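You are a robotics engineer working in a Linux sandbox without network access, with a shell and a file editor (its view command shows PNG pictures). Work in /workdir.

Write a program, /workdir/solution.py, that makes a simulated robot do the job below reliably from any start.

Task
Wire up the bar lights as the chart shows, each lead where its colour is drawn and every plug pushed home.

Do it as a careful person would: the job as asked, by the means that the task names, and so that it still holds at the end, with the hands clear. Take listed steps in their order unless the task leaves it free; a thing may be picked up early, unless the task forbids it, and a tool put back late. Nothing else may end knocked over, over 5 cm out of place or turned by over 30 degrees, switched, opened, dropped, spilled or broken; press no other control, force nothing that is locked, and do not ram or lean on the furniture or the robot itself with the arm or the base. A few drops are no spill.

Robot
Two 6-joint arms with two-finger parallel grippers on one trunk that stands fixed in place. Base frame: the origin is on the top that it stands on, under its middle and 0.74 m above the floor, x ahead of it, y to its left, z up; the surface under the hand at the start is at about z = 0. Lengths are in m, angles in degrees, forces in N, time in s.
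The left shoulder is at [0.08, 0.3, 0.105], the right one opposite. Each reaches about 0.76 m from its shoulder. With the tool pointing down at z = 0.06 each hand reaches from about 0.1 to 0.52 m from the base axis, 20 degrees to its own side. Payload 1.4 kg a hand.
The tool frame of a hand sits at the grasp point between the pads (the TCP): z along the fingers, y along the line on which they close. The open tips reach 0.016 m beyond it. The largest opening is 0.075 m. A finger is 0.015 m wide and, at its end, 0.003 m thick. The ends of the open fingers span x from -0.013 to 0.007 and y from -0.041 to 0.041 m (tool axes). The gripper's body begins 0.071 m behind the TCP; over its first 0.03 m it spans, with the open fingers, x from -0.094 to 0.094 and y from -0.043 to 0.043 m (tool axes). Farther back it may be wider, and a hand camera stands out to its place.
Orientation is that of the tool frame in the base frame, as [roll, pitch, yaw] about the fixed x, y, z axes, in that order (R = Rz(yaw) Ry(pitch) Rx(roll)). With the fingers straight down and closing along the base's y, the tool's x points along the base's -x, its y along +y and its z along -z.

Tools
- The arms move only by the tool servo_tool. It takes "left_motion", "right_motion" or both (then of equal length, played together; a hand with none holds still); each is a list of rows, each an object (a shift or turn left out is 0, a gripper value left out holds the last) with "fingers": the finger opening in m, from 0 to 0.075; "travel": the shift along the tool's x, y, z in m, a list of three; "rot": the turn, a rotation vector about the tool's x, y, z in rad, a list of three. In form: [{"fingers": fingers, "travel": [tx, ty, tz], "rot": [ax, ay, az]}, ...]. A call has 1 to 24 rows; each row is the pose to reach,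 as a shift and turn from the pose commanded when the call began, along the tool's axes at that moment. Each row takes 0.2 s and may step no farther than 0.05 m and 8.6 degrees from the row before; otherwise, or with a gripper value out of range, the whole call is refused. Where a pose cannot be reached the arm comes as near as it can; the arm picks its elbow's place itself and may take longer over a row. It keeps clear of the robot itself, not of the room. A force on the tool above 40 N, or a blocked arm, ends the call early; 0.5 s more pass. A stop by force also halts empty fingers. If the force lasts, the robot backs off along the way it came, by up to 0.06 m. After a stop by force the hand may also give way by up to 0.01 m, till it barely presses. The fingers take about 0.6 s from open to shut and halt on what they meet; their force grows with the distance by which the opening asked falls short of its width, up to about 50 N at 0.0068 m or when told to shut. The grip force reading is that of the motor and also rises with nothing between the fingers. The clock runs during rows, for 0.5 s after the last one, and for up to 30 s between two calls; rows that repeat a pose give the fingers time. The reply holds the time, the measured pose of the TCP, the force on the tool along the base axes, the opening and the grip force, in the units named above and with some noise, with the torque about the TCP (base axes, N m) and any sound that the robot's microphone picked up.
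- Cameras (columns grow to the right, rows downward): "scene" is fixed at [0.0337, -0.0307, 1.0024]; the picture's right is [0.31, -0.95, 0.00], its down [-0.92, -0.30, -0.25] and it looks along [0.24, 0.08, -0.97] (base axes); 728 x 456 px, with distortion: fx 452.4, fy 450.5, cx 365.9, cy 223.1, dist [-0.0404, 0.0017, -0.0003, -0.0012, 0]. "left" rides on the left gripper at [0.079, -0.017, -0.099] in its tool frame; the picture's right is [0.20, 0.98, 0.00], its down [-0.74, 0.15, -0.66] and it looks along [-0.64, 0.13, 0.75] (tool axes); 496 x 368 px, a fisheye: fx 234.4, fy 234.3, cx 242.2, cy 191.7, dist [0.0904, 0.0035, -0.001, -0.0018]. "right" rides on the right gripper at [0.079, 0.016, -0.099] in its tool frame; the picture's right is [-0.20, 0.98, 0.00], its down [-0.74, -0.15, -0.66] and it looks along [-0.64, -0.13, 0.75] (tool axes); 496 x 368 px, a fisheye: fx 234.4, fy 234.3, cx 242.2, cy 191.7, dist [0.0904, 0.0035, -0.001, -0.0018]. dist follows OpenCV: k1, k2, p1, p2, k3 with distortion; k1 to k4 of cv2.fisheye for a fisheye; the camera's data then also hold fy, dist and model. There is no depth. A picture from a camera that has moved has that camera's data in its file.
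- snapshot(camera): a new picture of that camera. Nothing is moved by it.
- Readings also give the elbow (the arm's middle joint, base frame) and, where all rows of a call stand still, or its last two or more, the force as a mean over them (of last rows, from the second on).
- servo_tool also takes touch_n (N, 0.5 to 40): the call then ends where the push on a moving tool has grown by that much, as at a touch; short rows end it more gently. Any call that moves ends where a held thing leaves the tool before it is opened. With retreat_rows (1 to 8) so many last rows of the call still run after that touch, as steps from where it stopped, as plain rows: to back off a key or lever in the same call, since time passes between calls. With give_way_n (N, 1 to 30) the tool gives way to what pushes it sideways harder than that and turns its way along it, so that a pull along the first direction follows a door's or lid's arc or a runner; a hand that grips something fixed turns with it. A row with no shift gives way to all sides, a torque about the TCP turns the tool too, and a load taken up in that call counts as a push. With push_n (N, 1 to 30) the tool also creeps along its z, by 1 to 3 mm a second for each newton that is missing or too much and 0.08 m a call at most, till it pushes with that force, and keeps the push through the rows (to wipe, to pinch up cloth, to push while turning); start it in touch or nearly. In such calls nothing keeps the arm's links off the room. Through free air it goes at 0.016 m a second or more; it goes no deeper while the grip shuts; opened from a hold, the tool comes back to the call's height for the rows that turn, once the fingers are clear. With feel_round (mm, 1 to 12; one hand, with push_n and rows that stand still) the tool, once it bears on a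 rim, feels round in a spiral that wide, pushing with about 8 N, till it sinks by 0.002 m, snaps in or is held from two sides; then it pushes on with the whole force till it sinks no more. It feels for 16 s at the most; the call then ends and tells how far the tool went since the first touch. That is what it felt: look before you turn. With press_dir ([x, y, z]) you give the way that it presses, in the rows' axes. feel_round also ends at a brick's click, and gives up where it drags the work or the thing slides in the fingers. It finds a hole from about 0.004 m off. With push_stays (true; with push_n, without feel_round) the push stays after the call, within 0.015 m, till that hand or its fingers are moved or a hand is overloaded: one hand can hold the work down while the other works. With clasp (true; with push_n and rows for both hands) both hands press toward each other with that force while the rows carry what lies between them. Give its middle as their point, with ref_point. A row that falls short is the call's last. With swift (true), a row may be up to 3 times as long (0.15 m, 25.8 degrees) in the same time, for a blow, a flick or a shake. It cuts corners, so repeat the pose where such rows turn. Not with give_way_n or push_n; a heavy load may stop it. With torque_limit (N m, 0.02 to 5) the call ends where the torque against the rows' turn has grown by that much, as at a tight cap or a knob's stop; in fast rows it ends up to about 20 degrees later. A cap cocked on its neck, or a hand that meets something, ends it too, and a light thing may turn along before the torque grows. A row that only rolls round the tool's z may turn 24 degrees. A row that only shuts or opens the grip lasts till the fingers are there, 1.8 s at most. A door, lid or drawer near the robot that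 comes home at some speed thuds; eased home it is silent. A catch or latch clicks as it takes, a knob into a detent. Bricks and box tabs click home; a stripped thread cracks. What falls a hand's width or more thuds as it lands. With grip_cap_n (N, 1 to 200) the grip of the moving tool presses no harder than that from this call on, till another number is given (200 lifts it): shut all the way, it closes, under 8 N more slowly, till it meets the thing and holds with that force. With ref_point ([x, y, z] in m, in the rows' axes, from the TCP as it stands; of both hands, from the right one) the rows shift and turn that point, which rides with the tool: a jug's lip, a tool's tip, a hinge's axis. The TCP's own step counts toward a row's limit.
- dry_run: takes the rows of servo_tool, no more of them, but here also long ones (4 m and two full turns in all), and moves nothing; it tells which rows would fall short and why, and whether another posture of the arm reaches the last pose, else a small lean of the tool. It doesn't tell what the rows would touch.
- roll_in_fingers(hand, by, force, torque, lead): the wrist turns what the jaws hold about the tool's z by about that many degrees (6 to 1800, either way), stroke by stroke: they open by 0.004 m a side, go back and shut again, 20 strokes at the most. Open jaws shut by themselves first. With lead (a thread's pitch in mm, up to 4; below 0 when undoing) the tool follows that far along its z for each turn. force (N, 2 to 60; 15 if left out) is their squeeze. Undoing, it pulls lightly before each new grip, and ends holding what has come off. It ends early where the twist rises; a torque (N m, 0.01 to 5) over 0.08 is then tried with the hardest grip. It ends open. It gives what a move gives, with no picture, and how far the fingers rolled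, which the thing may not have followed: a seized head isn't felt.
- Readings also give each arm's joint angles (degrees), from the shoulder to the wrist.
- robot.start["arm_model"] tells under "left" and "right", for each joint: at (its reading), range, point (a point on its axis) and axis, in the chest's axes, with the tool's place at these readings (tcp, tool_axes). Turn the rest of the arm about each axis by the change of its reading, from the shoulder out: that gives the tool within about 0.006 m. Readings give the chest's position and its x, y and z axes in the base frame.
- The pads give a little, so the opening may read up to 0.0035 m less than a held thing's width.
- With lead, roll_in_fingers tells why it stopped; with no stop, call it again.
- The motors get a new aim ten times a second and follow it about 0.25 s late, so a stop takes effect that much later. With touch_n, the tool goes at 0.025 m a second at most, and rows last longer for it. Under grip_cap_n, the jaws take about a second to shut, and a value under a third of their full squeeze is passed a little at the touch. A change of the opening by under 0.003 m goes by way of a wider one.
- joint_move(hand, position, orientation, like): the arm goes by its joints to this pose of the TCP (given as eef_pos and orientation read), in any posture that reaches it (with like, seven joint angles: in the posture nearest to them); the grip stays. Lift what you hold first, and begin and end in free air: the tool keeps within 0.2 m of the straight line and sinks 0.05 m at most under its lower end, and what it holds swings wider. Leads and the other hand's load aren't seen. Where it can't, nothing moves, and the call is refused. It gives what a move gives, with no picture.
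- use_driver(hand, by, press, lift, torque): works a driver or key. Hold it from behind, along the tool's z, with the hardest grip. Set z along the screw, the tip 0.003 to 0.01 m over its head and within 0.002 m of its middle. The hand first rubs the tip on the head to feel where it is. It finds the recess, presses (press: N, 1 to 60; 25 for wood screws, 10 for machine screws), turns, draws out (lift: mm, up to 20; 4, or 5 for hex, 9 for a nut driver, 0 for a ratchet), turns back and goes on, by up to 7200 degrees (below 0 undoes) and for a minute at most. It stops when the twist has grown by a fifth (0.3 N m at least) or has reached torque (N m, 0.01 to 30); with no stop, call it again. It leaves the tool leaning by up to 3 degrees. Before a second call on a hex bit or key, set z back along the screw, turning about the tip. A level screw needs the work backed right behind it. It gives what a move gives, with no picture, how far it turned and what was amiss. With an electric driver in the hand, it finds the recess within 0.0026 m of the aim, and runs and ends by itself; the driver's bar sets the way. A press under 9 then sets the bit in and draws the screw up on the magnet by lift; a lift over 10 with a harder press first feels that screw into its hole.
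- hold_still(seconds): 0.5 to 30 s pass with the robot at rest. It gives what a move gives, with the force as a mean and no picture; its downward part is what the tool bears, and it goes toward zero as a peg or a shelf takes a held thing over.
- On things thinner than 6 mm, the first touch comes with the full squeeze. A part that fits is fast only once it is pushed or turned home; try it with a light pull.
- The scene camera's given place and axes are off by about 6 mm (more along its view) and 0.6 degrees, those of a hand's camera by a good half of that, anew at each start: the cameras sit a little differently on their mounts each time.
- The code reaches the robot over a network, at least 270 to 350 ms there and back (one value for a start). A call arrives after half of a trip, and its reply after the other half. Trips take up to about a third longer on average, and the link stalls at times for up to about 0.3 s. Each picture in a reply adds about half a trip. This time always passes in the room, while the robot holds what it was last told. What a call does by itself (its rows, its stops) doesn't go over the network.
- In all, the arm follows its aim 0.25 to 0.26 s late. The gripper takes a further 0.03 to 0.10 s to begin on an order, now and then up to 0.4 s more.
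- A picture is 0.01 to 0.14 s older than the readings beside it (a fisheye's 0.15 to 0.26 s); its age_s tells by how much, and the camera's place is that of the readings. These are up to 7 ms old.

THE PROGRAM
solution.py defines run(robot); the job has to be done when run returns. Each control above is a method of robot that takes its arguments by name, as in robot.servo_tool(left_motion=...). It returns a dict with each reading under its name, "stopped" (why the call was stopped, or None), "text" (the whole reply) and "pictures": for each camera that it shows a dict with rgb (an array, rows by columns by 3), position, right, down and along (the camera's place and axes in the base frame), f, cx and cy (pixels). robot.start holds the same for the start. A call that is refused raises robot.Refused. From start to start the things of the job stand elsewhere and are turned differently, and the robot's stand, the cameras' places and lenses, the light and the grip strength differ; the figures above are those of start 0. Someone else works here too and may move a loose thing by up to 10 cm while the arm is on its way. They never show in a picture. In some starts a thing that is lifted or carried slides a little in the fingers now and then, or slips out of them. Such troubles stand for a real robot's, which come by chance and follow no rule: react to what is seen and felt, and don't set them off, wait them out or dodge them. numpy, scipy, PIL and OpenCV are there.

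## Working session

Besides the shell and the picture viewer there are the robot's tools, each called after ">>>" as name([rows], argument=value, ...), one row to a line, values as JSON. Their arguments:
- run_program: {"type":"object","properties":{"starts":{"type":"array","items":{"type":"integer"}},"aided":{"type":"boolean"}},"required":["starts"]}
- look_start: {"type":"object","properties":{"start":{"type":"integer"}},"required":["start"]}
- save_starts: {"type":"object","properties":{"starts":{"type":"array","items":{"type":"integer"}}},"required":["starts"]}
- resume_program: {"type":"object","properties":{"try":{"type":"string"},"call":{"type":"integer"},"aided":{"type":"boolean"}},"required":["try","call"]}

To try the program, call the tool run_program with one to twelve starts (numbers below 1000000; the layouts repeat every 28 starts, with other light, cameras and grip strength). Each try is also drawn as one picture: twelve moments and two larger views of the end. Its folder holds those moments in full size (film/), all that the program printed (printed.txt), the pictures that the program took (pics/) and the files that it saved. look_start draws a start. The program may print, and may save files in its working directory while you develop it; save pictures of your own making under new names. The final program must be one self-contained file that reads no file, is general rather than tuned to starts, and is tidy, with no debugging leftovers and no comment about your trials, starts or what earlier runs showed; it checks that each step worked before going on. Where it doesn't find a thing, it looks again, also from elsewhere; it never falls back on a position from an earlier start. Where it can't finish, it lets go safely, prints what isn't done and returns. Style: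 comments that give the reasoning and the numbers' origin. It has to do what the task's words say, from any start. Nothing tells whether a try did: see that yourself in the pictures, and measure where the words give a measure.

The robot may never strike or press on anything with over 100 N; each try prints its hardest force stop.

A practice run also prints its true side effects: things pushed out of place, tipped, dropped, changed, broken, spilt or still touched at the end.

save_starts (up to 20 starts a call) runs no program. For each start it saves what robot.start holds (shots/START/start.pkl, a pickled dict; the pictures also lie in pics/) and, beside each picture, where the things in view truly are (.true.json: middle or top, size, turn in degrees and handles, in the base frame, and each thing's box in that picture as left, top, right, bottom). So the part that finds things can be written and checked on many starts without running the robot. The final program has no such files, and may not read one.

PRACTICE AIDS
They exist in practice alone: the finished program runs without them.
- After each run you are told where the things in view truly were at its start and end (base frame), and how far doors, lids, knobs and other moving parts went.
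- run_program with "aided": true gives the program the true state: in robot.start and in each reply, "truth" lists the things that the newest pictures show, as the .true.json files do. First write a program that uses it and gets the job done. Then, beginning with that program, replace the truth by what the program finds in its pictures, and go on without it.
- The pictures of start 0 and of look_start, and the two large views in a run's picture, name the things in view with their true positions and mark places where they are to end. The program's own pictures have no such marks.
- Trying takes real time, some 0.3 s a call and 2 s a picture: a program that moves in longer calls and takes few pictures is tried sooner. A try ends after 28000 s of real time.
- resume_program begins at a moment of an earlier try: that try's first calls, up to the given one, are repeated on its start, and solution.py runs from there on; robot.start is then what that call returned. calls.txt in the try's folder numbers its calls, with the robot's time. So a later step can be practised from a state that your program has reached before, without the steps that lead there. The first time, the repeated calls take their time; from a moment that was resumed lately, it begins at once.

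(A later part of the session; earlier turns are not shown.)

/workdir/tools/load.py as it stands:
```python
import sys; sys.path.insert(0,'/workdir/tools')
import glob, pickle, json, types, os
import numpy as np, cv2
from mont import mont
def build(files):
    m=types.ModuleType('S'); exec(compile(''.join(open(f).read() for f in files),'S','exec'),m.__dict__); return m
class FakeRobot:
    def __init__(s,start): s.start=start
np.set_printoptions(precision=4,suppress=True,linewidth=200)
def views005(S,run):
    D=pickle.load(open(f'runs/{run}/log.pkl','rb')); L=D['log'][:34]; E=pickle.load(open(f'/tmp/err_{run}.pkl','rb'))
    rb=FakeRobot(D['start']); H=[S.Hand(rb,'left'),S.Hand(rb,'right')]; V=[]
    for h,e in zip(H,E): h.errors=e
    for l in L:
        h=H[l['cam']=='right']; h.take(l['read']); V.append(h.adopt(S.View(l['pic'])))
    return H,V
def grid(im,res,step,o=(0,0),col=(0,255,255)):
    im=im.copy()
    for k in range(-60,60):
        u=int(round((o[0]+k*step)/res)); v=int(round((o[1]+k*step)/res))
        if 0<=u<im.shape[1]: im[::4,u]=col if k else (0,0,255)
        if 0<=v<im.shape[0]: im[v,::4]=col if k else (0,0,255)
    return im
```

```bash
cd /workdir; sed -n 320,620p src/e_job.py; cat src/z_dev.py src/t_res.py
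```

```text
        params, share = fit_outline([plug.view, low], plug.colour, pose_of, [0.004, 0.004, 0.003, 5, 0.02])
        note('   stereo', params[:3] * 1000, params[3:], share, pose_of(params)[0] * 1000) #DEV
        if fit_outline([low], plug.colour, lambda d: pose_of(params + d), [0.001] * 3 + [2, 0.01])[1] < 0.3:
            raise Setback('the plug has moved')
        self.loose.remove(plug)
        params[4] *= abs(params[4]) > 0.07                       # a smaller tilt is within the fit's error
        plug = Plug(plug.colour, *pose_of(params))
        grip = Grip(Plug(plug.colour, plug.centre, along_heading(plug.heading)), *grip.style)

        # The fingertips bear lightly on the table, so that the pads reach below the plug's middle.
        sink = 0.001 + max(params[2], 0)
        p, R = grip.pose(-sink)
        hand.move((p + lag, R), step=0.007)
        show(hand, 'down') #DEV
        note('   tip', (hand.pose[0] + hand.pose[1] @ FINGERTIP) * 1000, 'off', (hand.pose[0] - grip.pose(0)[0]) * 1000) #DEV
        if (hand.pose[0] - grip.pose(0)[0])[2] > 0.007:
            raise Setback('the fingers landed on something')
        if grip.style[2]:
            hand.move((grip.pose(-sink, 0.013)[0] + lag, R), gap=0.016)
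        hand.fingers(0.0)
        show(hand, 'shut') #DEV
        if not 0.009 < hand.gap < 0.0135:                        # the pads give up to 3.5 mm
            raise Setback("the fingers didn't close on the plug's body alone")
        self.failed.pop()
        p, R = hand.pose
        hand.held = Plug(plug.colour, R.T @ (plug.centre - p) * [1, 0, 1], unit(R.T @ plug.axis * [1, 0, 1]))
        note('   hold', (hand.held.centre - plain_hold('red').centre) @ attitude(0, LEAN).T * 1000, np.degrees(np.arctan2(hand.held.axis[2], -hand.held.axis[0]))) #DEV
        hand.move((p + HOVER * grip.up, R), step=0.015)
        show(hand, 'lifted') #DEV
        self.check_hold(hand)
        return hand

    def choose_spot(self, hand, socket):
        """A bare place on the table where this hand can lay its plug so that a hand which serves the
        socket can take it with the plain grip. Returns the tool's pose there."""
        held, (p, R) = hand.held, hand.pose
        takers = [each for each in self.hands if self.way_in(each, socket, plain_hold(held.colour)) is not None]
        spots = [Plug(held.colour, np.array([self.front_x - back, y, BODY_RADIUS]), along_heading(heading))
                 for back in np.arange(0.1, 0.23, 0.02) for y in np.arange(-0.3, 0.31, 0.02)
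                 for heading in range(-120, 121, 30)]
        centres, axes = np.array([s.centre for s in spots]), np.array([s.axis for s in spots])
        along, across = (a.reshape(-1, 1) for a in np.meshgrid(np.arange(-0.032, 0.033, 0.004),
                                                               np.arange(-0.024, 0.025, 0.006)))
        area = centres[:, None] + along * axes[:, None] + across * np.cross(Z, axes)[:, None] - 0.004 * Z
        costs = (np.linalg.norm(centres - p, axis=1) + np.linalg.norm(centres - socket.place, axis=1)
                 + 0.3 * np.abs(centres[:, 1]) + 0.05 * (1 - axes[:, 0]) + 6 * self.clutter(area).mean(1))
        for other in self.loose:
            costs += np.linalg.norm(centres - other.centre, axis=1) < 0.055
        for other in self.sockets:                               # the lead is 0.55 m long
            if other.filled and other.colour == held.colour:
                costs += 2 * (np.linalg.norm(centres - other.place, axis=1) > 0.4)
        for k in np.argsort(costs):
            spot = spots[k]
            R = levelled(held, spot.heading)
            p = spot.centre - R @ held.centre
            # The taker has to manage even if the cable turns the plug a little.
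            if (all(hand.reach(p + height * Z, R) is not None for height in (0, HOVER))
                    and clearance(p + hand.points(0.03) @ R.T, self.solids()) > 0.008
                    and any(all(taker.reach(*Grip(spot, GRIP_AT, LEAN, 0, skew, 0.03).pose(height)) is not None
                                for skew, height in ((-25, HOVER), (25, HOVER), (0, 0))) for taker in takers)):
                note('  spot', spot.centre, spot.heading, round(costs[k], 2)) #DEV
                return p, R
        raise Setback('no place to lay the plug down')

    def lay_down(self, hand, socket):
        """Put the held plug on a bare spot. Returns it as it is then seen to lie."""
        for look in range(3):
            p, R = self.choose_spot(hand, socket)
            now_p, now_R = hand.pose
            if look and np.linalg.norm(p + HOVER * Z - now_p) < 0.03 and np.linalg.norm(turn_of(R @ now_R.T)) < 0.2:
                break
            self.travel(hand, p + HOVER * Z, R)
            self.look(hand)
        hand.move((p + 0.02 * Z, R), (p + 0.008 * Z, R), (p - 0.002 * Z, R), step=0.015)
        show(hand, 'laid') #DEV
        held, hand.held = hand.held, None
        hand.fingers(0.03)
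        hand.move((p + HOVER * Z, R), gap=0.04)
        self.look(hand)
        near = [plug for plug in self.loose if plug.colour == held.colour
                and np.linalg.norm(plug.centre - p - R @ held.centre) < 0.04]
        if not near:
            raise Setback("the plug isn't where it was laid")
        return max(near, key=lambda plug: plug.score)

    # ---------------------------------------------------------- plugging in

    def line_up(self, hand, socket):
        """Hold the plug beside and above its socket, where the camera sees both, and measure both
        there, so that what is left of the arm's errors cancels. Returns the socket's place as this
        arm has it, or None if the plug doesn't sit well in the fingers."""
        place, measured = None, False
        for aside in (0.024, -0.03, 0.065, -0.065):
            R = self.way_in(hand, socket, hand.held)
            if R is None:
                return None
            p = (socket.place - (PIN_LENGTH[socket.colour] + 0.022) * X + 0.028 * Z
                 + aside * hand.side * Y - R @ hand.held.front)
            if hand.reach(p, R) is None:
                continue
            self.travel(hand, p, R)
            view = self.look(hand)
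            held = measure_held(view, hand.held)
            if held:
                hand.held, measured = held, True
            ray = ring_ray(view, socket.place)
            if ray is not None:
                place = view.p + ray * (socket.place[0] - view.p[0]) / ray[0]
                note('   ring', (place - socket.place) * 1000) #DEV
            if measured and place is not None:
                break
        if not measured or self.way_in(hand, socket, hand.held) is None:
            return None
        return socket.place if place is None else place

    def shortfall(self, hand, place):
        """From the held plug's shoulder to where it is when home."""
        p, R = hand.pose
        return place - p - R @ hand.held.front

    def find_hole(self, hand, socket, place):
        """Lead the pin into the socket. Returns whether it is in."""
        pin, R = PIN_LENGTH[socket.colour], self.way_in(hand, socket, hand.held)
        home = place - R @ hand.held.front
        # Friction makes the hand trail its aim by a steady 1 to 3 mm as long as it keeps going the
        # same way. So it comes in short steps, and that lag is measured and added to the aim.
        lag = np.zeros(3)
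        for away, gain in ((0.016, 0.0), (0.0105, 0.9), (0.006, 0.5), (0.002, 0.4)):
            hand.move((home + lag - (pin + away) * X, R), step=0.012)
            lag += gain * (self.shortfall(hand, place) - (pin + away) * X)
            note('    near', away, (self.shortfall(hand, place) - pin * X) * 1000) #DEV
            self.check_hold(hand)
        touch = home + lag - (pin - 0.004) * X
        # The hole's chamfer takes a pin from 2 mm off. If that fails, the tip circles on the face.
        circling = [(touch + 0.00028 * (k + 8) * np.array([0, np.cos(0.8 * k), np.sin(0.8 * k)]), R, X)
                    for k in range(16)]
        for search in ([], circling):
            if search:
                hand.press([(touch, R, 0 * X)] + search, place)
            hand.press([(touch, R, 0 * X), (touch + 0.002 * X, R, X)], place, 0.004)
            note('    touch', (self.shortfall(hand, place) - pin * X) * 1000, hand.force) #DEV
            hand.press([(home + lag, R, 3 * X), (home + lag, R, 6 * X)], place, 0.012)
            note('    6N', (self.shortfall(hand, place) - pin * X) * 1000, hand.force, hand.snapped) #DEV
            # With 6 N on it, a pin that stands on the face reads as up to 4 mm deep, as the arm flexes.
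            if hand.snapped or self.shortfall(hand, place)[0] < pin - 0.006:
                return True
        hand.press([(touch, R, 0 * X), (home - (pin + 0.015) * X, R, 0 * X)], place)
        return False

    def push_home(self, hand, socket, place):
        """Push until the socket snaps, which takes about 15 N; then let go and rise. Returns how far
        the plug is then seen to stand out, or None if it isn't in the socket."""
        R = self.way_in(hand, socket, hand.held)
        home = place - R @ hand.held.front - self.shortfall(hand, place) * [0, 1, 1]
        for force in (12, 17, 22, 27):
            if hand.snapped or not hand.press([(home, R, force * X)], place):
                break
            note('    push', force, self.shortfall(hand, place) * 1000, hand.force, hand.snapped, np.degrees(turn_of(hand.pose[1] @ R.T))) #DEV
        hand.press([(home, R, 0 * X)], place, 0.03)
        note('    eased', self.shortfall(hand, place) * 1000, hand.force, hand.snapped) #DEV
        hand.held = None
        hand.fingers(0.026)
        p, R = hand.pose
        up = np.cross(X, R[:, 1])
        hand.move((p + 0.02 * up - 0.003 * X, R), (p + 0.045 * up + 0.015 * Z - 0.003 * X, R))
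        hand.fingers(0.05)
        socket.filled = True
        return standing_out(self.look(hand), socket.colour, place)

    def push_again(self, socket, short):
        """Take hold of a plug that stands out of its socket and push it home."""
        held = plain_hold(socket.colour)
        for hand in sorted(self.hands, key=lambda hand: -hand.side * socket.place[1]):
            R = self.way_in(hand, socket, held)
            if R is not None:
                p, up = socket.place - short * X - R @ held.front, np.cross(X, R[:, 1])
                self.travel(hand, p + 0.05 * up, R, 0.028)
                hand.move((p + 0.012 * up, R))
                hand.move((2 * p + 0.012 * up - hand.pose[0], R), step=0.007)
                hand.fingers(0.0)
                if hand.gap < 0.009:
                    raise Setback("the fingers didn't close on the plug in its socket")
                hand.held, hand.snapped = held, False
                return self.push_home(hand, socket, socket.place)
        return short

    def connect(self, plug, socket):
        """Bring a plug to a socket and push it home, laying it down on the way as often as needed."""
        for _ in range(4):
            hand = self.pick_up(plug, socket)
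            for _ in range(3):
                place = self.line_up(hand, socket)
                if place is None:
                    break
                hand.snapped = False
                if self.find_hole(hand, socket, place):
                    short = self.push_home(hand, socket, place)
                    for _ in range(2):
                        if short is not None and (short > 0.004 or not hand.snapped and short > 0.001):
                            short = self.push_again(socket, short)
                    if short is None and not hand.snapped:
                        socket.filled = False
                        raise Setback("the plug didn't stay in the socket")
                    return
            plug = self.lay_down(hand, socket)
        raise Setback("the plug wouldn't go in")

    # ---------------------------------------------------------- the order of the work

    def socket_for(self, plug):
        """Of a lead's two sockets, the plug that goes first takes the one on the side that its cable
        comes from; the other plug then passes in front of it and the lead makes no loop."""
        empty = [s for s in self.sockets if s.colour == plug.colour and not s.filled]
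        return min(empty, key=lambda s: (s.tries > TRIES, s.place[1] * plug.axis[1]))

    def under(self, socket, plug):
        """Another loose plug that would end up beneath the one in this socket, if any."""
        for colour in COLOURS:
            for other in self.loose_plugs(colour):
                if (other is not plug and other.centre[0] > self.front_x - 0.075
                        and abs(other.centre[1] - socket.place[1]) < 0.04):
                    return other
        return None

    def next_step(self, colours):
        """Deal with one plug. Those nearest to the devices go first, before cables hang over them."""
        plugs = [plug for colour in colours for plug in self.loose_plugs(colour)]
        plug = max(plugs, key=lambda plug: plug.centre[0] - 0.03 * self.socket_for(plug).tries)
        plug = self.under(self.socket_for(plug), plug) or plug
        socket = self.socket_for(plug)
        socket.tries += 1
        note(f'== {socket} try {socket.tries} plug', plug.centre, plug.heading, 'socket', socket.place) #DEV
        if self.under(socket, plug) and socket.tries < 3:
            self.lay_down(self.pick_up(plug, None), socket)
        else:
            self.connect(plug, socket)

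    def inspect(self):
        """Look at every plug from above, and push again any that stands out."""
        view = None
        for socket in self.sockets:
            if not socket.filled:
                continue
            short = None
            for aside in (-0.025, 0.03):
                y = socket.place[1] + aside
                if view is None or abs(view.p[1] - socket.place[1]) > 0.05 or aside > 0:
                    hand = self.hands[int(y < 0)]
                    self.travel(hand, np.array([self.front_x - 0.02, y, 0.115]),
                                attitude(0, 20, -10 * hand.side * (abs(y) < 0.1)), WIDE)
                    view = self.look(hand)
                short = standing_out(view, socket.colour, socket.place)
                if short is not None and short < 0.004:
                    break
            if short is not None and short >= 0.004:
                short, view = self.push_again(socket, short), None
            socket.filled = short is not None

    def wire_up(self):
        self.survey()
        for colour in COLOURS:
            self.search(colour)
        for _ in range(3):
            while True:
                wanted = [s for s in self.sockets if not s.filled and s.tries <= TRIES]
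                if not wanted:
                    break
                try:
                    colours = {s.colour for s in wanted if self.loose_plugs(s.colour)}
                    unseen = [s for s in wanted if s.colour not in colours and (s.tries < 2 or not colours)]
                    if unseen:
                        unseen[0].tries += 1
                        self.search(unseen[0].colour)
                    else:
                        self.next_step(colours)
                except Setback as setback:
                    print(f'Trying again: {setback}.')
                    note('!! SETBACK', setback) #DEV
                    if self.working:
                        self.let_go(self.working)
                        self.look(self.working)
            self.inspect()
            if all(s.filled or s.tries > TRIES for s in self.sockets):
                return


def run(robot):
    job = Job(robot)
    try:
        job.wire_up()
    except (Setback, robot.Refused) as trouble:
        print(f'Gave up: {trouble}.')
    if job.working:
        job.let_go(job.working)
        job.park(job.working)
    if not job.sockets:
        print('Not done: no lead is plugged in.')
    for socket in job.sockets:
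        if not socket.filled:
            print(f'Not done: {socket} has no plug pushed home.')


import pickle, time, traceback
TRUTH=[None]; T0=time.time(); LIMIT=[900,320]
TXT=open('log.txt','w',buffering=1); LOGF=open('log.pkl','wb'); NV=[0]; RB=[None]; NC=[0]
np.set_printoptions(precision=3,suppress=True,linewidth=250)
def note(*a): print(*[x.round(1) if isinstance(x,np.ndarray) and np.abs(x).max()>1.5 else (round(float(x),3) if isinstance(x,float) else x) for x in a],file=TXT)
def show(h,tag):
    r=h.reply; p,R=h.pose
    note(f"  {tag:7s} t={r['t']} c={NC[0]} p={(p*1000).round(1)} lag={((h.aim_p-h.read_p)*1000).round(1)} F={h.force} gap={h.gap}")
def keep(v,tag):
    d={k:x for k,x in v.__dict__.items() if k not in('hand','free','colour_maps','body_maps','lead_maps','held','rgb')}
    d['held']=v.held and (v.held.colour,v.held.centre,v.held.axis); d['png']=cv2.imencode('.png',v.rgb)[1]
    pickle.dump(dict(tag=tag,hand=v.hand.name,errors=v.hand.errors,call=NC[0],truth=TRUTH[0],**d),LOGF); LOGF.flush()
    if tag!='survey': note(f'  [view {NV[0]} {v.hand.name[0]} {tag} c={NC[0]}]',v.tool_p*1000)
    NV[0]+=1
JL=open('joints.pkl','wb')
def jlog(h,part,r): pickle.dump(dict(hand=h.name,call=NC[0],rows=part,q=h.q,read=(h.read_p,h.read_R),force=h.force,stopped=r['stopped'],held=bool(h.held),t=r['t']),JL); JL.flush()
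class _Spy:
    def __init__(s,r): s.r=r; s.start=r.start; s.Refused=r.Refused
    def snapshot(s,**k):
        if time.time()-T0>LIMIT[0] or NC[0]>LIMIT[1]: raise RuntimeError('dev cut-off')
        NC[0]+=1; r=s.r.snapshot(**k); TRUTH[0]=[(t['name'],t['centre']) for t in r.get('truth') or [] if 'plug' in t['name']]; return r
    def joint_move(s,**k):
        NC[0]+=1; note('      ** resync',k['hand']); return s.r.joint_move(**k)
    def servo_tool(s,**k):
        NC[0]+=1; r=s.r.servo_tool(**k)
        ex=[f'{a}' if b is True else f'{a}: {b}' for a,b in r.items() if a not in('text','truth','pictures','t','stops so far') and b is not None and not a.startswith(('left_','right_','chest','stopped in')) and 'allow a turn' not in a]
        if ex: note('      ** call',NC[0],r['t'],str(ex)[:260])
        return r
_run=run
def run(robot):
    pickle.dump(robot.start,open('start.pkl','wb')); t=time.time()
    try: _run(_Spy(robot))
    except Exception: note(traceback.format_exc()); raise
    finally: note('END real',time.time()-t,'cpu',time.process_time())

def resumed(robot,run,call):
    """hands as they were after that call of that run"""
    D='/workdir/runs/'+run; st=pickle.load(open(D+'/start.pkl','rb')); sp=_Spy(robot); now=robot.start; sp.start=st
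    job=Job(sp); NC[0]=call
    def recs(f):
        f=open(f,'rb')
        while True:
            try: yield pickle.load(f)
            except EOFError: return
    for h in job.hands:
        h.errors=[d['errors'] for d in recs(D+'/log.pkl') if d['hand']==h.name][-1] if h.name in [d['hand'] for d in recs(D+'/log.pkl') if d['tag']!='survey'] else h.errors
        d=[d for d in recs(D+'/joints.pkl') if d['hand']==h.name and d['call']<=call][-1]
        h.aim_p,h.aim_R,h.aim_gap=d['rows'][-1]; h.take(now)
    return job
```

View /workdir/start0/pics/000_scene.png

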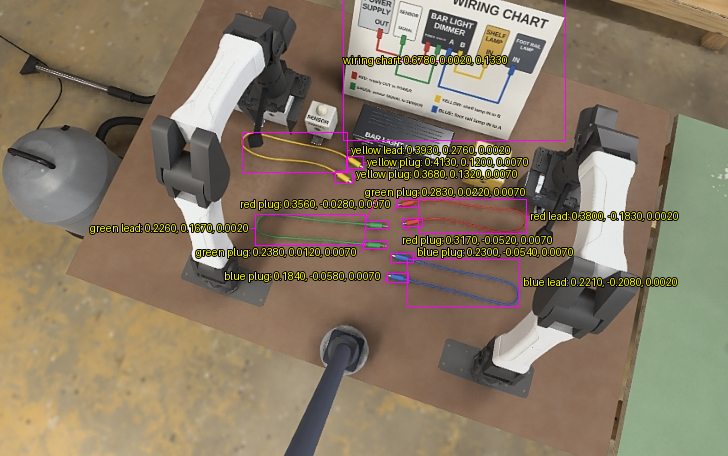

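```bash
cd /workdir; cat tools/L.py tools/ed.py tools/lay.py; ls runs v; grep -v "loose\|rim" runs/013_start0/log.txt | cut -c1-190 | sed -n 1,130p
```

```text
import sys; sys.path.insert(0,'/workdir/tools')
from load import *
def note(*a): pass
def mod(verbose=False):
    S=build(['src/'+f+'.py' for f in ('a_geom','0_const','b_hand','c_calib','d_vision','d2_chart','e_job')])
    S.note=(lambda *a: print(*a)) if verbose else note; S.keep=S.show=S.jlog=note; return S
def rundir(r): return sorted(glob.glob(f'/workdir/runs/{r}'if 'start' in r else f'/workdir/runs/{r}*'))[-1]
def records(r,upto=10**9,only=None):
    f=open(rundir(r)+'/log.pkl','rb'); i=0
    while i<upto:
        try: d=pickle.load(f)
        except Exception: return
        if only is None or i in only: d['i']=i; yield d
        i+=1
def hands(S,r):
    st=pickle.load(open(rundir(r)+'/start.pkl','rb')); rb=FakeRobot(st); return rb,[S.Hand(rb,'left'),S.Hand(rb,'right')]
def view(S,d,H):
    v=S.View.__new__(S.View); v.__dict__.update(d); v.rgb=cv2.imdecode(d['png'],1); del v.png; v.hand=H[d['hand']=='right']
    v.hand.errors=d['errors']; v.held=d['held'] and S.Plug(*d['held']); return v
if __name__=='__main__':   # L.py run mode idx...
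    mode=sys.argv[2]; idx=[]
    for a in sys.argv[3:]: idx+=list(range(int(a.split('-')[0]),int(a.split('-')[-1])+1))
    D={d['i']:d for d in records(sys.argv[1],max(idx)+1,set(idx))}; ims=[]
    sc={'z':2.0,'m':1.5,'f':0.8,'b':1.5,'s':0.53}[mode]; idx=[i for i in idx if i in D]
    for i in idx:
        im=cv2.imdecode(D[i]['png'],1)[...,::-1]
        if mode=='z': im=im[80:240,145:345]
        if mode=='m': im=im[20:250,112:378]
        ims.append(cv2.resize(im[::-1,::-1],None,fx=sc,fy=sc,interpolation=cv2.INTER_CUBIC if sc>1 else cv2.INTER_AREA))
    mont(ims,{'z':4,'m':4,'f':4,'b':2,'s':6}[mode],'/workdir/v/a.png',1,[f"{i} {D[i]['hand'][0]} {D[i]['tag']}" for i in idx])
def sub(f,a,b,n=1):
    f='/workdir/src/'+f+'.py'; s=open(f).read(); assert s.count(a)>=1,(f,a); assert n==0 or s.count(a)==1,('many',a); open(f,'w').write(s.replace(a,b))
import sys; sys.path.insert(0,'/workdir/tools')
from geo import *
def layout(i):
    T=truth(i); out={}
    for col in ('red','green','blue','yellow'):
        L=[t for t in T if t['name']==col+' lead']; P=[np.array(t['centre']) for t in T if t['name']==col+' plug']
        if not L: continue
        C=np.array(L[0]['corners']); pl=[]
        for p in P:
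            c=C[np.argmin(np.linalg.norm(C-p,axis=1))]; pl.append((p,np.degrees(np.arctan2(p[1]-c[1],p[0]-c[0]))))
        out[col]=(pl,C)
    return out
if __name__=='__main__':
    from mont import mont
    ims=[]; BGR=dict(red=(0,0,230),green=(0,170,0),blue=(230,80,0),yellow=(0,190,230))
    for i in range(28):
        im=np.full((170,400,3),255,np.uint8); f=lambda p:(int(200-p[1]*400),int(170-(p[0]-0.08)*400))
        cv2.line(im,f([0.451,.5]),f([0.451,-.5]),(0,0,0),1)
        for col,(pl,C) in layout(i).items():
            cv2.polylines(im,[np.array([f(c) for c in C])],False,BGR[col],1)
            for p,h in pl:
                a=np.array([np.cos(np.radians(h)),np.sin(np.radians(h)),0]); cv2.line(im,f(p-a*.014),f(p+a*.014),BGR[col],4)
        ims.append(im)
    mont(ims,4,'/workdir/v/a.png',1,[str(i) for i in range(28)])
runs:
002_start1
004_start0
005_start0
005_start1
006_start0
007_start0
008_start0
009_start0
010_start0
011_start0
012_start0
012_start14
013_start0
013_start14
014_start0

v:
a.png
or0.png
or14.png
s0.png
sc0.png
sc12.png
sc18.png
sc24.png
sc6.png
chart Counter({('red', 'green', 'red', 'green', 'blue', 'yellow', 'yellow', 'blue'): 282, ('red', 'green', 'red', 'red', 'green', 'blue', 'yellow', 'yellow'): 0, ('red', 'red', 'green', 'red
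survey 0.896 [[ 0.45   0.34   0.04 ]
 [ 0.45   0.224  0.039]
 [ 0.45   0.107  0.039]
 [ 0.45   0.055  0.04 ]
 [ 0.448  0.003  0.041]
 [ 0.449 -0.049  0.04 ]
 [ 0.449 -0.175  0.04 ]
 [ 0.449 -0.3    0.04 ]] ('red', 'green', 'red', 'green', 'blue', 'yellow', 'yellow', 'blue') [array([ 0.   , -0.003, -0.004, -0.039, -0.003,  0.037, -0.001, -0.001, -0.006,  0.005,  0.002, 
== socket 6 from the left (yellow) try 1 plug [0.366 0.131 0.006] -106.717 socket [ 0.449 -0.049  0.04 ]
  grip left (-0.01, 35.0, 0, 0, 0.03) 0.1
  [view 18 l look c=40] [368.  146.9  77.1]
  grip left (-0.01, 35.0, 0, 0, 0.03) 0.0
  low     t=74.3 c=41 p=[370.4 141.   35.6] lag=[-1.3  0.1 -2.9] F=[0.9 1.1 1. ] gap=0.03
  [view 19 l low c=42] [369.  141.8  35.8]
   stereo [0.6 2.2 1.6] [0.405 0.002] 0.783 [365.8 129.8   8.1]
  down    t=76.3 c=43 p=[369.9 142.6  18. ] lag=[-1.6  0.8 -5.2] F=[1.9 0.1 3.5] gap=0.03
   tip [369.  138.6   1.3] off [ 0.329 -0.732 -0.315]
  shut    t=77.6 c=44 p=[365.4 143.6  17.7] lag=[ 3.  -0.2 -5. ] F=[-1.2  0.   2.6] gap=0.0113
   hold [-0.901  0.     0.633] 35.043
  lifted  t=79.5 c=45 p=[364.9 145.   74.2] lag=[ 0.5 -1.3  3.5] F=[-1.1 -0.8 -0.3] gap=0.0113
  [view 20 l look c=47] [389.6 -25.7  77.2]
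   held fit [0.208 0.361 0.398] [-2.4  0.1] 0.375
   held refit [-3.4  1.5  0.2] [-3.  -0.1] 0.5
  [view 21 l look c=49] [393.4 -77.5  77.2]
   held fit [-0.057 -0.032  0.002] [ 0.16  -0.119] 0.375
   held refit [-1.9  0.8 -0.2] [ 1.6 -0.1] 0.375
  [view 22 l look c=51] [392.3  14.2  73.4]
   held fit [0.053 0.097 0.132] [-0.282 -0.044] 0.375
   held refit [-0.187  0.072  0.137] [-0.788 -0.072] 0.375
   ring [0.  1.5 0.6]
    near 0.016 [18.2 -1.7  1. ]
    near 0.011 [14.2  0.4  0.4]
    near 0.006 [ 4.8 -1.  -0.1]
    near 0.002 [ 1.5  0.8 -0.9]
    touch [-2.9 -0.1 -1.4] [ 0.5 -4.1  1.3]
    6N [-6.9 -0.7 -1. ] [-11.    2.6  -0.7] False
    push 12 [ 0.34  -1.032 -1.219] [-15.1   4.2  -1.1] False [ 0.046 -0.044  0.239]
      ** call 59 100.5 ['heard']
    push 17 [-5.1 -1.4 -1.9] [-14.1  -4.6   2.8] False [-0.333 -0.919  0.941]
    push 22 [-6.6 -1.7 -1.8] [-29.8  10.8  -2.3] False [-0.432 -1.214  1.188]
    push 27 [-7.9 -2.4 -2.5] [-29.8   4.7  -2.6] False [-0.436 -1.411  1.392]
    eased [ 0.218  0.207 -0.415] [-6.9  6.6 -3.1] False
  [view 23 l look c=66] [423.5 -45.9 109.9]
   standing out yellow 0.88 0.408 [ 0.592 -1.331  0.001] 0.433
  [view 24 l look c=68] [393.9  50.6 119.5]
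  [view 25 l look c=70] [258.6  50.3 129.2]
  [view 26 l look c=72] [241.2 250.4 129.6]
  [view 27 l look c=74] [399.4 269.1 121.1]
  [view 28 l look c=76] [332.4 421.  126.9]
  [view 29 l look c=78] [339.3 160.4 120.3]
== socket 7 from the left (yellow) try 2 plug [0.435 0.108 0.006] -59.059 socket [ 0.449 -0.175  0.04 ]
  grip left (-0.013000000000000001, 35.0, 12, -18, 0.021) 1.33
  [view 30 l look c=80] [413.6 120.9  79. ]
  grip left (-0.013000000000000001, 35.0, 12, 0, 0.021) 0.73
  [view 31 l look c=82] [412.  113.9  77.9]
  grip left (-0.013000000000000001, 35.0, 12, 0, 0.021) 0.86
  low     t=133.7 c=83 p=[422.  118.6  37.8] lag=[-0.3  0.7 -2.8] F=[ 0.8 -1.   0.6] gap=0.0207
  [view 32 l low c=84] [421.2 118.6  37.9]
   stereo [ 3.4 -2.1 -2.4] [0.06  0.041] 0.467 [438.5 104.8   4.1]
  down    t=136.0 c=85 p=[428.1 118.5  18.7] lag=[ 0.1  1.  -5.6] F=[-3.8  0.4  2.3] gap=0.0207
   tip [433.2 116.4   2.4] off [-0.1 -0.2  1.9]
  shut    t=138.4 c=87 p=[429.1 118.3  18.1] lag=[-0.7  1.3 -5.9] F=[-2.5  1.1  2.7] gap=0.0115
   hold [ 2.1  0.  -4.2] 35.568
  lifted  t=140.3 c=88 p=[417.2 113.5  73. ] lag=[ 1.  -0.9  3.9] F=[-0.4 -0.1 -1.8] gap=0.0115
  [view 33 l look c=90] [ 384.3 -145.5   83.6]
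   held fit [1.259 1.004 0.293] [-0.845  0.071] 0.125
   held refit [-2.9  3.2  0. ] [5.4 0. ] 0.125
  [view 34 l look c=92] [ 385.9 -199.    82.5]
   held fit [-0.776 -0.726 -0.482] [-0.646  0.123] 0.0
   held refit [-2.4  3.8  0. ] [4.2 0. ] 0.125
  [view 35 l look c=94] [ 386.6 -106.6   77.4]
   held fit [0.293 0.372 0.347] [ 0.848 -0.14 ] 0.5
   ring [0.  1.5 0.7]
    near 0.016 [16.3 -1.8  1.5]
    near 0.011 [12.  -0.5  0.4]
    near 0.006 [ 5.8 -0.5 -0.5]
    near 0.002 [ 2.6  0.9 -1.7]
    touch [-8.5 -1.5 -0.8] [-1.1  0.6 -0.1]
    6N [-11.3  -2.1  -1.3] [-2.9 -4.9  1.9] False
    push 12 [-3.8 -3.6 -1.2] [-14.7   2.8  -1.1] False [ 0.142 -0.643  0.761]
      ** call 102 161.6 ['stopped: stopped in row 2 (left hand): the arm was blocked; the commanded pose is now the measured one']
    eased [ 1.1 -3.5  1.2] [-3.5  3.5 -0.8] False
      ** call 104 164.5 ["left hand out of reach, approached as far as the arm can: row 1 (row 1: the arm can't take that pose from this posture; short by 0.0 m and 4.0 degrees)"]
  [view 36 l look c=107] [ 426.7 -155.8  114.9]
   standing out yellow 0.42 5.787 [-0.787 -0.483 -0.01 ] 0.133
!! SETBACK the plug didn't stay in the socket
  [view 37 l look c=109] [ 426.7 -155.8  115. ]
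== socket 7 from the left (yellow) try 3 plug [ 0.419 -0.198  0.006] -51.914 socket [ 0.449 -0.175  0.04 ]
  grip right (0.004, 20, 12, 0, 0.021) 2.62
  [view 38 r look c=112] [ 407.3 -211.3   79.1]
  grip right (-0.01, 35.0, 0, 0, 0.03) 2.44
  [view 39 r look c=114] [ 405.8 -189.9   75.4]
  grip right (0.004, 20, 12, 0, 0.021) 2.33
  [view 40 r look c=116] [ 407.6 -215.5   76.7]
  grip right (0.004, 20, 12, 0, 0.021) 2.51
  low     t=199.5 c=117 p=[ 415.4 -207.8   35.4] lag=[-1.6  0.7 -0.1] F=[-0.4 -0.2  1.1] gap=0.021
  [view 41 r low c=118] [ 415.1 -208.1   35.5]
   stereo [ 1.3 -1.  -2.3] [0.048 0.026] 0.65 [ 417.2 -201.     4.2]
  down    t=201.5 c=119 p=[ 418.6 -205.9   19.7] lag=[-2.2  0.5 -3.3] F=[-0.2  0.2  4. ] gap=0.0211
   tip [ 421.3 -203.4    2.9] off [0.8 0.2 2.4]
  shut    t=204.1 c=121 p=[ 417.5 -206.5   18.7] lag=[-1.   1.2 -3.1] F=[-0.8 -0.7  2.9] gap=0.0116
   hold [-14.7   0.   -5.3] 20.29
  lifted  t=205.9 c=122 p=[ 407.3 -214.1   71.3] lag=[ 0.5 -0.4  6.4] F=[-0.2  1.  -1. ] gap=0.0115
  spot [ 0.309 -0.22   0.006] 0.0 0.34
  [view 42 r look c=124] [ 315.1 -220.5   78.1]
  spot [ 0.309 -0.22   0.006] 0.0 0.29
  laid    t=215.2 c=125 p=[ 315.4 -221.5   20.4] lag=[-1.8  1.6 -1.3] F=[-4.1  0.4  3.5] gap=0.0115
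  [view 43 r look c=128] [ 315.7 -220.5   78. ]
  grip right (-0.01, 35.0, 0, 0, 0.03) 0.0
  [view 44 r look c=130] [ 308.9 -235.4   76.4]
  grip right (-0.01, 35.0, 0, 0, 0.03) 0.0
  low     t=223.4 c=131 p=[ 310.6 -239.8   33.3] lag=[-1.5 -1.6 -1. ] F=[2.1 1.2 1.2] gap=0.0297
  [view 45 r low c=132] [ 310.5 -240.9   33.9]
   stereo [-4.   5.6  4.6] [-1.18  -0.005] 0.867 [ 314.  -247.1   11.1]
  down    t=225.4 c=133 p=[ 307.2 -238.7   19. ] lag=[-3.2  1.1 -4. ] F=[-2.6 -3.2  4. ] gap=0.0295
   tip [ 309.8 -242.2    2.4] off [ 1.7 -2.8 -2.3]
  shut    t=226.9 c=134 p=[ 305.2 -240.9   18.7] lag=[-1.2  3.3 -3.9] F=[0.3 0.9 3.4] gap=0.0113
   hold [-4.   0.   2.5] 36.068
  lifted  t=228.8 c=135 p=[ 304.8 -240.9   75.3] lag=[ 0.5 -0.1  3.7] F=[-2.5 -3.4 -2. ] gap=0.0113
  [view 46 r look c=137] [ 389.7 -199.5   71.6]
   held fit [0. 0. 0.] [0. 0.] 0.0
   held refit [-9.1  4.9 -0.2] [-6.7 -0.1] 0.25
  [view 47 r look c=139] [ 390.6 -147.9   72.8]
   held fit [ 1.6  1.3 -0.3] [-1.141 -0.079] 0.125
   held refit [-9.   4.5  0. ] [0.053 0.   ] 0.125
  [view 48 r look c=141] [ 393.7 -240.9   73.6]
   held fit [-0.41 -0.13 -0.25] [0.225 0.082] 0.375
   held refit [-2.4  0.7  0. ] [ 1.495 -0.003] 0.375
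   ring [ 0.    -0.766  0.234]
```

```bash
cd /workdir; python3 tools/lay.py; grep -v "loose\|rim\|held " runs/013_start0/log.txt | cut -c1-170 | sed -n 112,290p | grep -v "view\|near"
```

```text
   ring [ 0.    -0.766  0.234]
   ring [0.    0.034 0.516]
  spot [ 0.309 -0.14   0.006] 0.0 0.3
  spot [ 0.309 -0.14   0.006] 0.0 0.25
  laid    t=246.8 c=146 p=[ 306.4 -137.7   18.1] lag=[-7.8 -2.3 -6.1] F=[0.7 1.6 6.1] gap=0.0113
  grip right (-0.013000000000000001, 35.0, 0, -18, 0.021) 1.26
  grip right (-0.013000000000000001, 35.0, 0, 0, 0.03) 0.15
  grip right (-0.013000000000000001, 35.0, 0, 0, 0.03) 0.15
  low     t=257.0 c=154 p=[ 323.8 -153.4   31.8] lag=[-0.9 -0.1  0.7] F=[-1.8 -2.   0.2] gap=0.0304
   stereo [-2.8  0.2  1.9] [0.798 0.017] 0.7 [ 337.3 -151.6    8.4]
  down    t=259.1 c=156 p=[ 321.3 -153.9   17.9] lag=[-1.8  0.1 -1.4] F=[0.  0.3 5. ] gap=0.0303
   tip [ 325.5 -153.6    1.2] off [ 0.998 -0.286 -0.652]
  shut    t=260.7 c=157 p=[ 321.5 -154.    17.9] lag=[-2.   0.2 -1.4] F=[ 1.1 -0.1  1.4] gap=0.0116
   hold [1.8 0.  0.5] 35.405
  lifted  t=262.6 c=158 p=[ 321.8 -154.2   73.7] lag=[-0.1  0.1  4.6] F=[-0.2  0.1 -2.1] gap=0.0116
   ring [ 0.    -0.557  0.27 ]
    touch [-3.7  0.2 -0.1] [-4. -1.  0.]
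    6N [-7.6  0.1 -0.6] [-9.1  0.5  1.3] False
      ** call 171 279.8 ['heard']
    push 12 [-3.8 -0.4 -1.3] [-12.6   0.5   2.3] False [-0.082 -0.992 -0.237]
      ** call 172 281.6 ['stopped: stopped in row 2 (right hand): the arm was blocked; the commanded pose is now the measured one']
    eased [-0.787  0.391  0.068] [3.4 2.  0.6] False
   standing out yellow 0.57 -0.135 [3.1 0.3 0.1] 0.267
== socket 3 from the left (red) try 1 plug [ 0.356 -0.027  0.006] 119.253 socket [0.45  0.107 0.039]
  grip right (-0.01, 35.0, -12, -18, 0.021) 1.27
!! SETBACK the plug isn't where it was
== socket 3 from the left (red) try 2 plug [ 0.318 -0.051  0.006] 120.409 socket [0.45  0.107 0.039]
  grip right (-0.013000000000000001, 20, 0, 180, 0.021) 1.7
  grip right (-0.01, 20, 0, 180, 0.03) 1.4
  low     t=307.1 c=184 p=[315.3 -43.6  36.9] lag=[-5.4 -3.3 -3.8] F=[1.4 2.1 1.5] gap=0.0295
   stereo [0.1 1.  1.8] [0.44  0.005] 0.7 [315.1 -54.3   8.3]
  down    t=309.3 c=186 p=[311.3 -47.6  19.4] lag=[-6.6 -1.8 -6.9] F=[2.5 2.2 4.7] gap=0.0295
   tip [311.5 -47.2   2.2] off [ 1.2 -1.6  0.4]
  shut    t=310.6 c=187 p=[306.1 -50.8  19. ] lag=[-1.4  1.3 -6.8] F=[-0.5  0.7  2.6] gap=0.0117
   hold [-4.   0.   1.8] -160.004
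  lifted  t=312.4 c=188 p=[309.8 -49.   76. ] lag=[-3.6 -2.   3.7] F=[-0.9  0.4 -2. ] gap=0.0117
  spot [0.349 0.04  0.006] -90.0 0.34
  spot [0.349 0.06  0.006] -90.0 0.39
  laid    t=324.1 c=191 p=[354.5  54.2  19.2] lag=[-5.2 -1.6 -4.1] F=[0.8 0.9 0.9] gap=0.0117
  grip right (-0.01, 20, 0, 180, 0.03) 1.43
  grip right (-0.01, 20, 0, 180, 0.03) 1.43
  low     t=335.3 c=197 p=[357.5  57.5  38.6] lag=[-6.5 -3.2 -5.5] F=[-1.   0.8  1.5] gap=0.0297
   stereo [-4.1  1.8  6.1] [-0.725  0.042] 0.633 [356.3  53.4  12.6]
  down    t=337.6 c=199 p=[350.5  53.7  18.7] lag=[-9.9 -0.9 -7.9] F=[3.6 2.9 2.7] gap=0.0298
   tip [350.6  53.9   1.6] off [ 3.4 -2.4 -4.5]
  shut    t=338.8 c=200 p=[349.5  51.6  18.1] lag=[-8.9  1.2 -7.4] F=[1.7 0.1 2.6] gap=0.0115
   hold [-7.   0.   6.2] -158.596
  lifted  t=340.6 c=201 p=[353.   51.9  75.3] lag=[-3.5 -0.5  3.3] F=[-2.2 -2.1 -2. ] gap=0.0115
  spot [0.349 0.1   0.006] -90.0 0.27
  spot [0.349 0.1   0.006] -90.0 0.25
  laid    t=351.3 c=204 p=[354.8  95.5  17.9] lag=[-5.6 -1.3 -7.9] F=[-0.6 -0.6  3.3] gap=0.0115
  grip right (-0.01, 20, 0, 180, 0.03) 1.45
  grip right (-0.01, 20, 0, 180, 0.03) 1.45
  low     t=362.7 c=210 p=[355.2  97.5  39.1] lag=[-5.  -2.4 -6. ] F=[0.3 0.8 1. ] gap=0.0294
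   stereo [-7.   1.1  9. ] [-0.024  0.032] 0.517 [352.8  95.6  15.5]
  down    t=365.0 c=212 p=[348.8  94.   18.5] lag=[-10.6  -0.6  -8.2] F=[6.4 7.9 3.7] gap=0.0294
   tip [349.   94.2   1.3] off [ 5.6 -2.  -7.7]
  shut    t=366.2 c=213 p=[348.2  90.8  18. ] lag=[-10.    2.6  -7.8] F=[1.9 2.4 3.6] gap=0.0117
   hold [-9.3  0.   8.8] -158.456
  lifted  t=368.1 c=214 p=[351.4  90.9  77.5] lag=[-3.2 -0.5  1.1] F=[-3.6 -4.2 -2.8] gap=0.0117
  spot [0.349 0.14  0.006] -90.0 0.29
  spot [0.349 0.14  0.006] -90.0 0.27
  laid    t=378.4 c=217 p=[351.9 133.2  18.2] lag=[ -2.5   2.8 -11.5] F=[-3.8 -3.8  0.4] gap=0.0117
  grip left (-0.01, 35.0, 0, 18, 0.03) 0.5
  grip left (-0.01, 35.0, 0, 18, 0.03) 0.4
  low     t=393.3 c=224 p=[374.2 143.1  39.9] lag=[-15.7   7.   -7.4] F=[ 0.5 -0.5  0.9] gap=0.0298
   stereo [1.7 2.2 1.8] [ 0.356 -0.008] 0.75 [352.3 141.    8.3]
  down    t=395.8 c=226 p=[364.  152.   18.8] lag=[-19.6   7.5 -10.4] F=[ 3.  -1.1  3.5] gap=0.0296
   tip [362.5 148.2   2.1] off [ 3.8 -0.4  0.3]
  shut    t=397.1 c=227 p=[359.  153.5  17.9] lag=[-14.6   6.   -9.6] F=[1.5 0.3 2.5] gap=0.0118
   hold [0.138 0.    0.552] 34.83
  lifted  t=399.0 c=228 p=[372.9 149.3  79.2] lag=[-13.9   4.2  -1.5] F=[-1.8  0.8 -1.8] gap=0.0118
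   ring [0.    0.75  0.452]
    touch [-2.4 -0.7  1.3] [-4.1  0.9 -0.4]
    6N [-6.2 -0.6  0.7] [-11.4   2.7   0.6] False
      ** call 241 419.2 ['heard']
    push 12 [-2.4 -0.7 -0.4] [-11.2  -1.3   3. ] False [1.  2.  0.3]
    push 17 [-3.4 -0.9 -0.9] [-23.1   4.4   1.5] False [1.3 1.7 0.6]
    push 22 [-4.5 -1.1 -1.2] [-30.1   6.1  -1. ] False [1.3 1.6 0.6]
      ** call 244 423.4 ['stopped: stopped in row 2 (left hand): the arm was blocked; the commanded pose is now the measured one']
    eased [ 0.508 -0.565  1.134] [-1.  -0.6  0.9] False
   standing out red 0.95 2.749 [-1.7 -0.9 -0. ] 0.633
    push 12 [-2.9 -2.1 -2.9] [-18.4   4.2  -3.4] False [ 0.8 -1.8  1.2]
    push 17 [-4.1 -2.2 -3.9] [-15.5  -1.9   0.4] False [ 0.7 -1.9  0.8]
      ** call 256 440.0 ['stopped: stopped in row 2 (left hand): the arm was blocked; the commanded pose is now the measured one']
    eased [-0.  -1.5 -1.8] [-2.9  0.4  0.4] False
   standing out red 0.95 1.33 [ 0.67  -0.077  0.013] 0.6
    push 12 [-3.6 -1.8 -1.9] [-17.8   4.   -2.5] False [ 0.3 -1.6  1.1]
    push 17 [-4.6 -1.7 -2.9] [-20.2   4.   -4.2] False [ 0.4 -1.9  1.1]
      ** call 268 456.2 ['stopped: stopped in row 2 (left hand): the arm was blocked; the commanded pose is now the measured one']
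    eased [-0.831 -0.995 -0.596] [-2.   0.  -1.1] False
   standing out red 0.95 1.192 [0.808 0.018 0.016] 0.667
== socket 1 from the left (red) try 1 plug [0.365 0.026 0.006] 171.979 socket [0.45 0.34 0.04]
  grip left (0.004, 20, 0, 180, 0.03) 1.55
!! SETBACK the plug isn't where it was
== socket 1 from the left (red) try 2 plug [0.384 0.064 0.006] 140.432 socket [0.45 0.34 0.04]
  grip left (-0.01, 20, 12, 180, 0.03) 1.49
  grip left (-0.01, 6, 12, 180, 0.03) 1.52
  grip left (-0.01, 6, 12, 180, 0.03) 1.52
  low     t=477.4 c=283 p=[384.2  58.2  40.8] lag=[-5.3  1.7 -4.9] F=[ 1.8 -1.3  0.5] gap=0.0297
   stereo [-0.684  0.006  1.246] [-0.019 -0.007] 0.567 [386.5  61.3   7.7]
  down    t=479.5 c=285 p=[383.   60.6  21.3] lag=[-7.6  4.1 -7.2] F=[ 1.3 -2.9  3.8] gap=0.0297
   tip [382.3  65.9   5. ] off [ 2.6 -2.   0.1]
  shut    t=482.2 c=287 p=[383.9  62.7  18.6] lag=[-8.3  2.2 -6.2] F=[ 1.2 -0.9  2.9] gap=0.0119
   hold [-6.7  0.   1.9] -172.102
  lifted  t=484.1 c=288 p=[380.2  54.9  71.7] lag=[-4.1 -1.7  5.6] F=[-0.7  2.  -1.9] gap=0.0119
  spot [0.329 0.1   0.006] 30.0 0.4
  spot [0.329 0.1   0.006] 30.0 0.38
  laid    t=493.9 c=291 p=[339.9 100.7  20.5] lag=[-8.2  0.7 -5.3] F=[ 0.  -1.2  3.8] gap=0.0119
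!! SETBACK the plug isn't where it was laid
== socket 2 from the left (green) try 1 plug [0.282 0.023 0.006] -76.275 socket [0.45  0.224 0.039]
  grip left (-0.01, 35.0, 0, 0, 0.021) 0.9
  grip left (-0.01, 35.0, 0, 0, 0.03) 0.0
  low     t=505.7 c=300 p=[287.6  29.5  32.3] lag=[-8.1  1.4  0.3] F=[ 1.4 -0.2  2.1] gap=0.0296
   stereo [-1.1  3.6  3. ] [ 0.692 -0.041] 0.855 [281.3  20.8   9.5]
  down    t=507.8 c=302 p=[280.9  33.8  19.5] lag=[-10.6   2.2  -3.4] F=[-1.8  2.1  2. ] gap=0.0295
   tip [282.4  29.7   2.9] off [ 2.6 -0.7 -0.2]
  shut    t=509.1 c=303 p=[278.2  32.8  19.1] lag=[-7.9  3.3 -3. ] F=[1.  0.  3.4] gap=0.0113
   hold [-1.9  0.   0.4] 36.003
  lifted  t=510.9 c=304 p=[283.3  33.1  74. ] lag=[-5.  -0.3  5.1] F=[-2.6  1.3 -2.8] gap=0.0113
   ring [ 0.   -1.4  -0.01]
  spot [0.349 0.22  0.006] 0.0 0.26
  spot [0.349 0.2   0.006] 0.0 0.24
  laid    t=522.9 c=309 p=[342.4 198.9  17.5] lag=[-5.9  0.9 -3.9] F=[-1.1  0.8  3.6] gap=0.0113
  grip left (-0.01, 35.0, 0, 0, 0.03) 0.0
```

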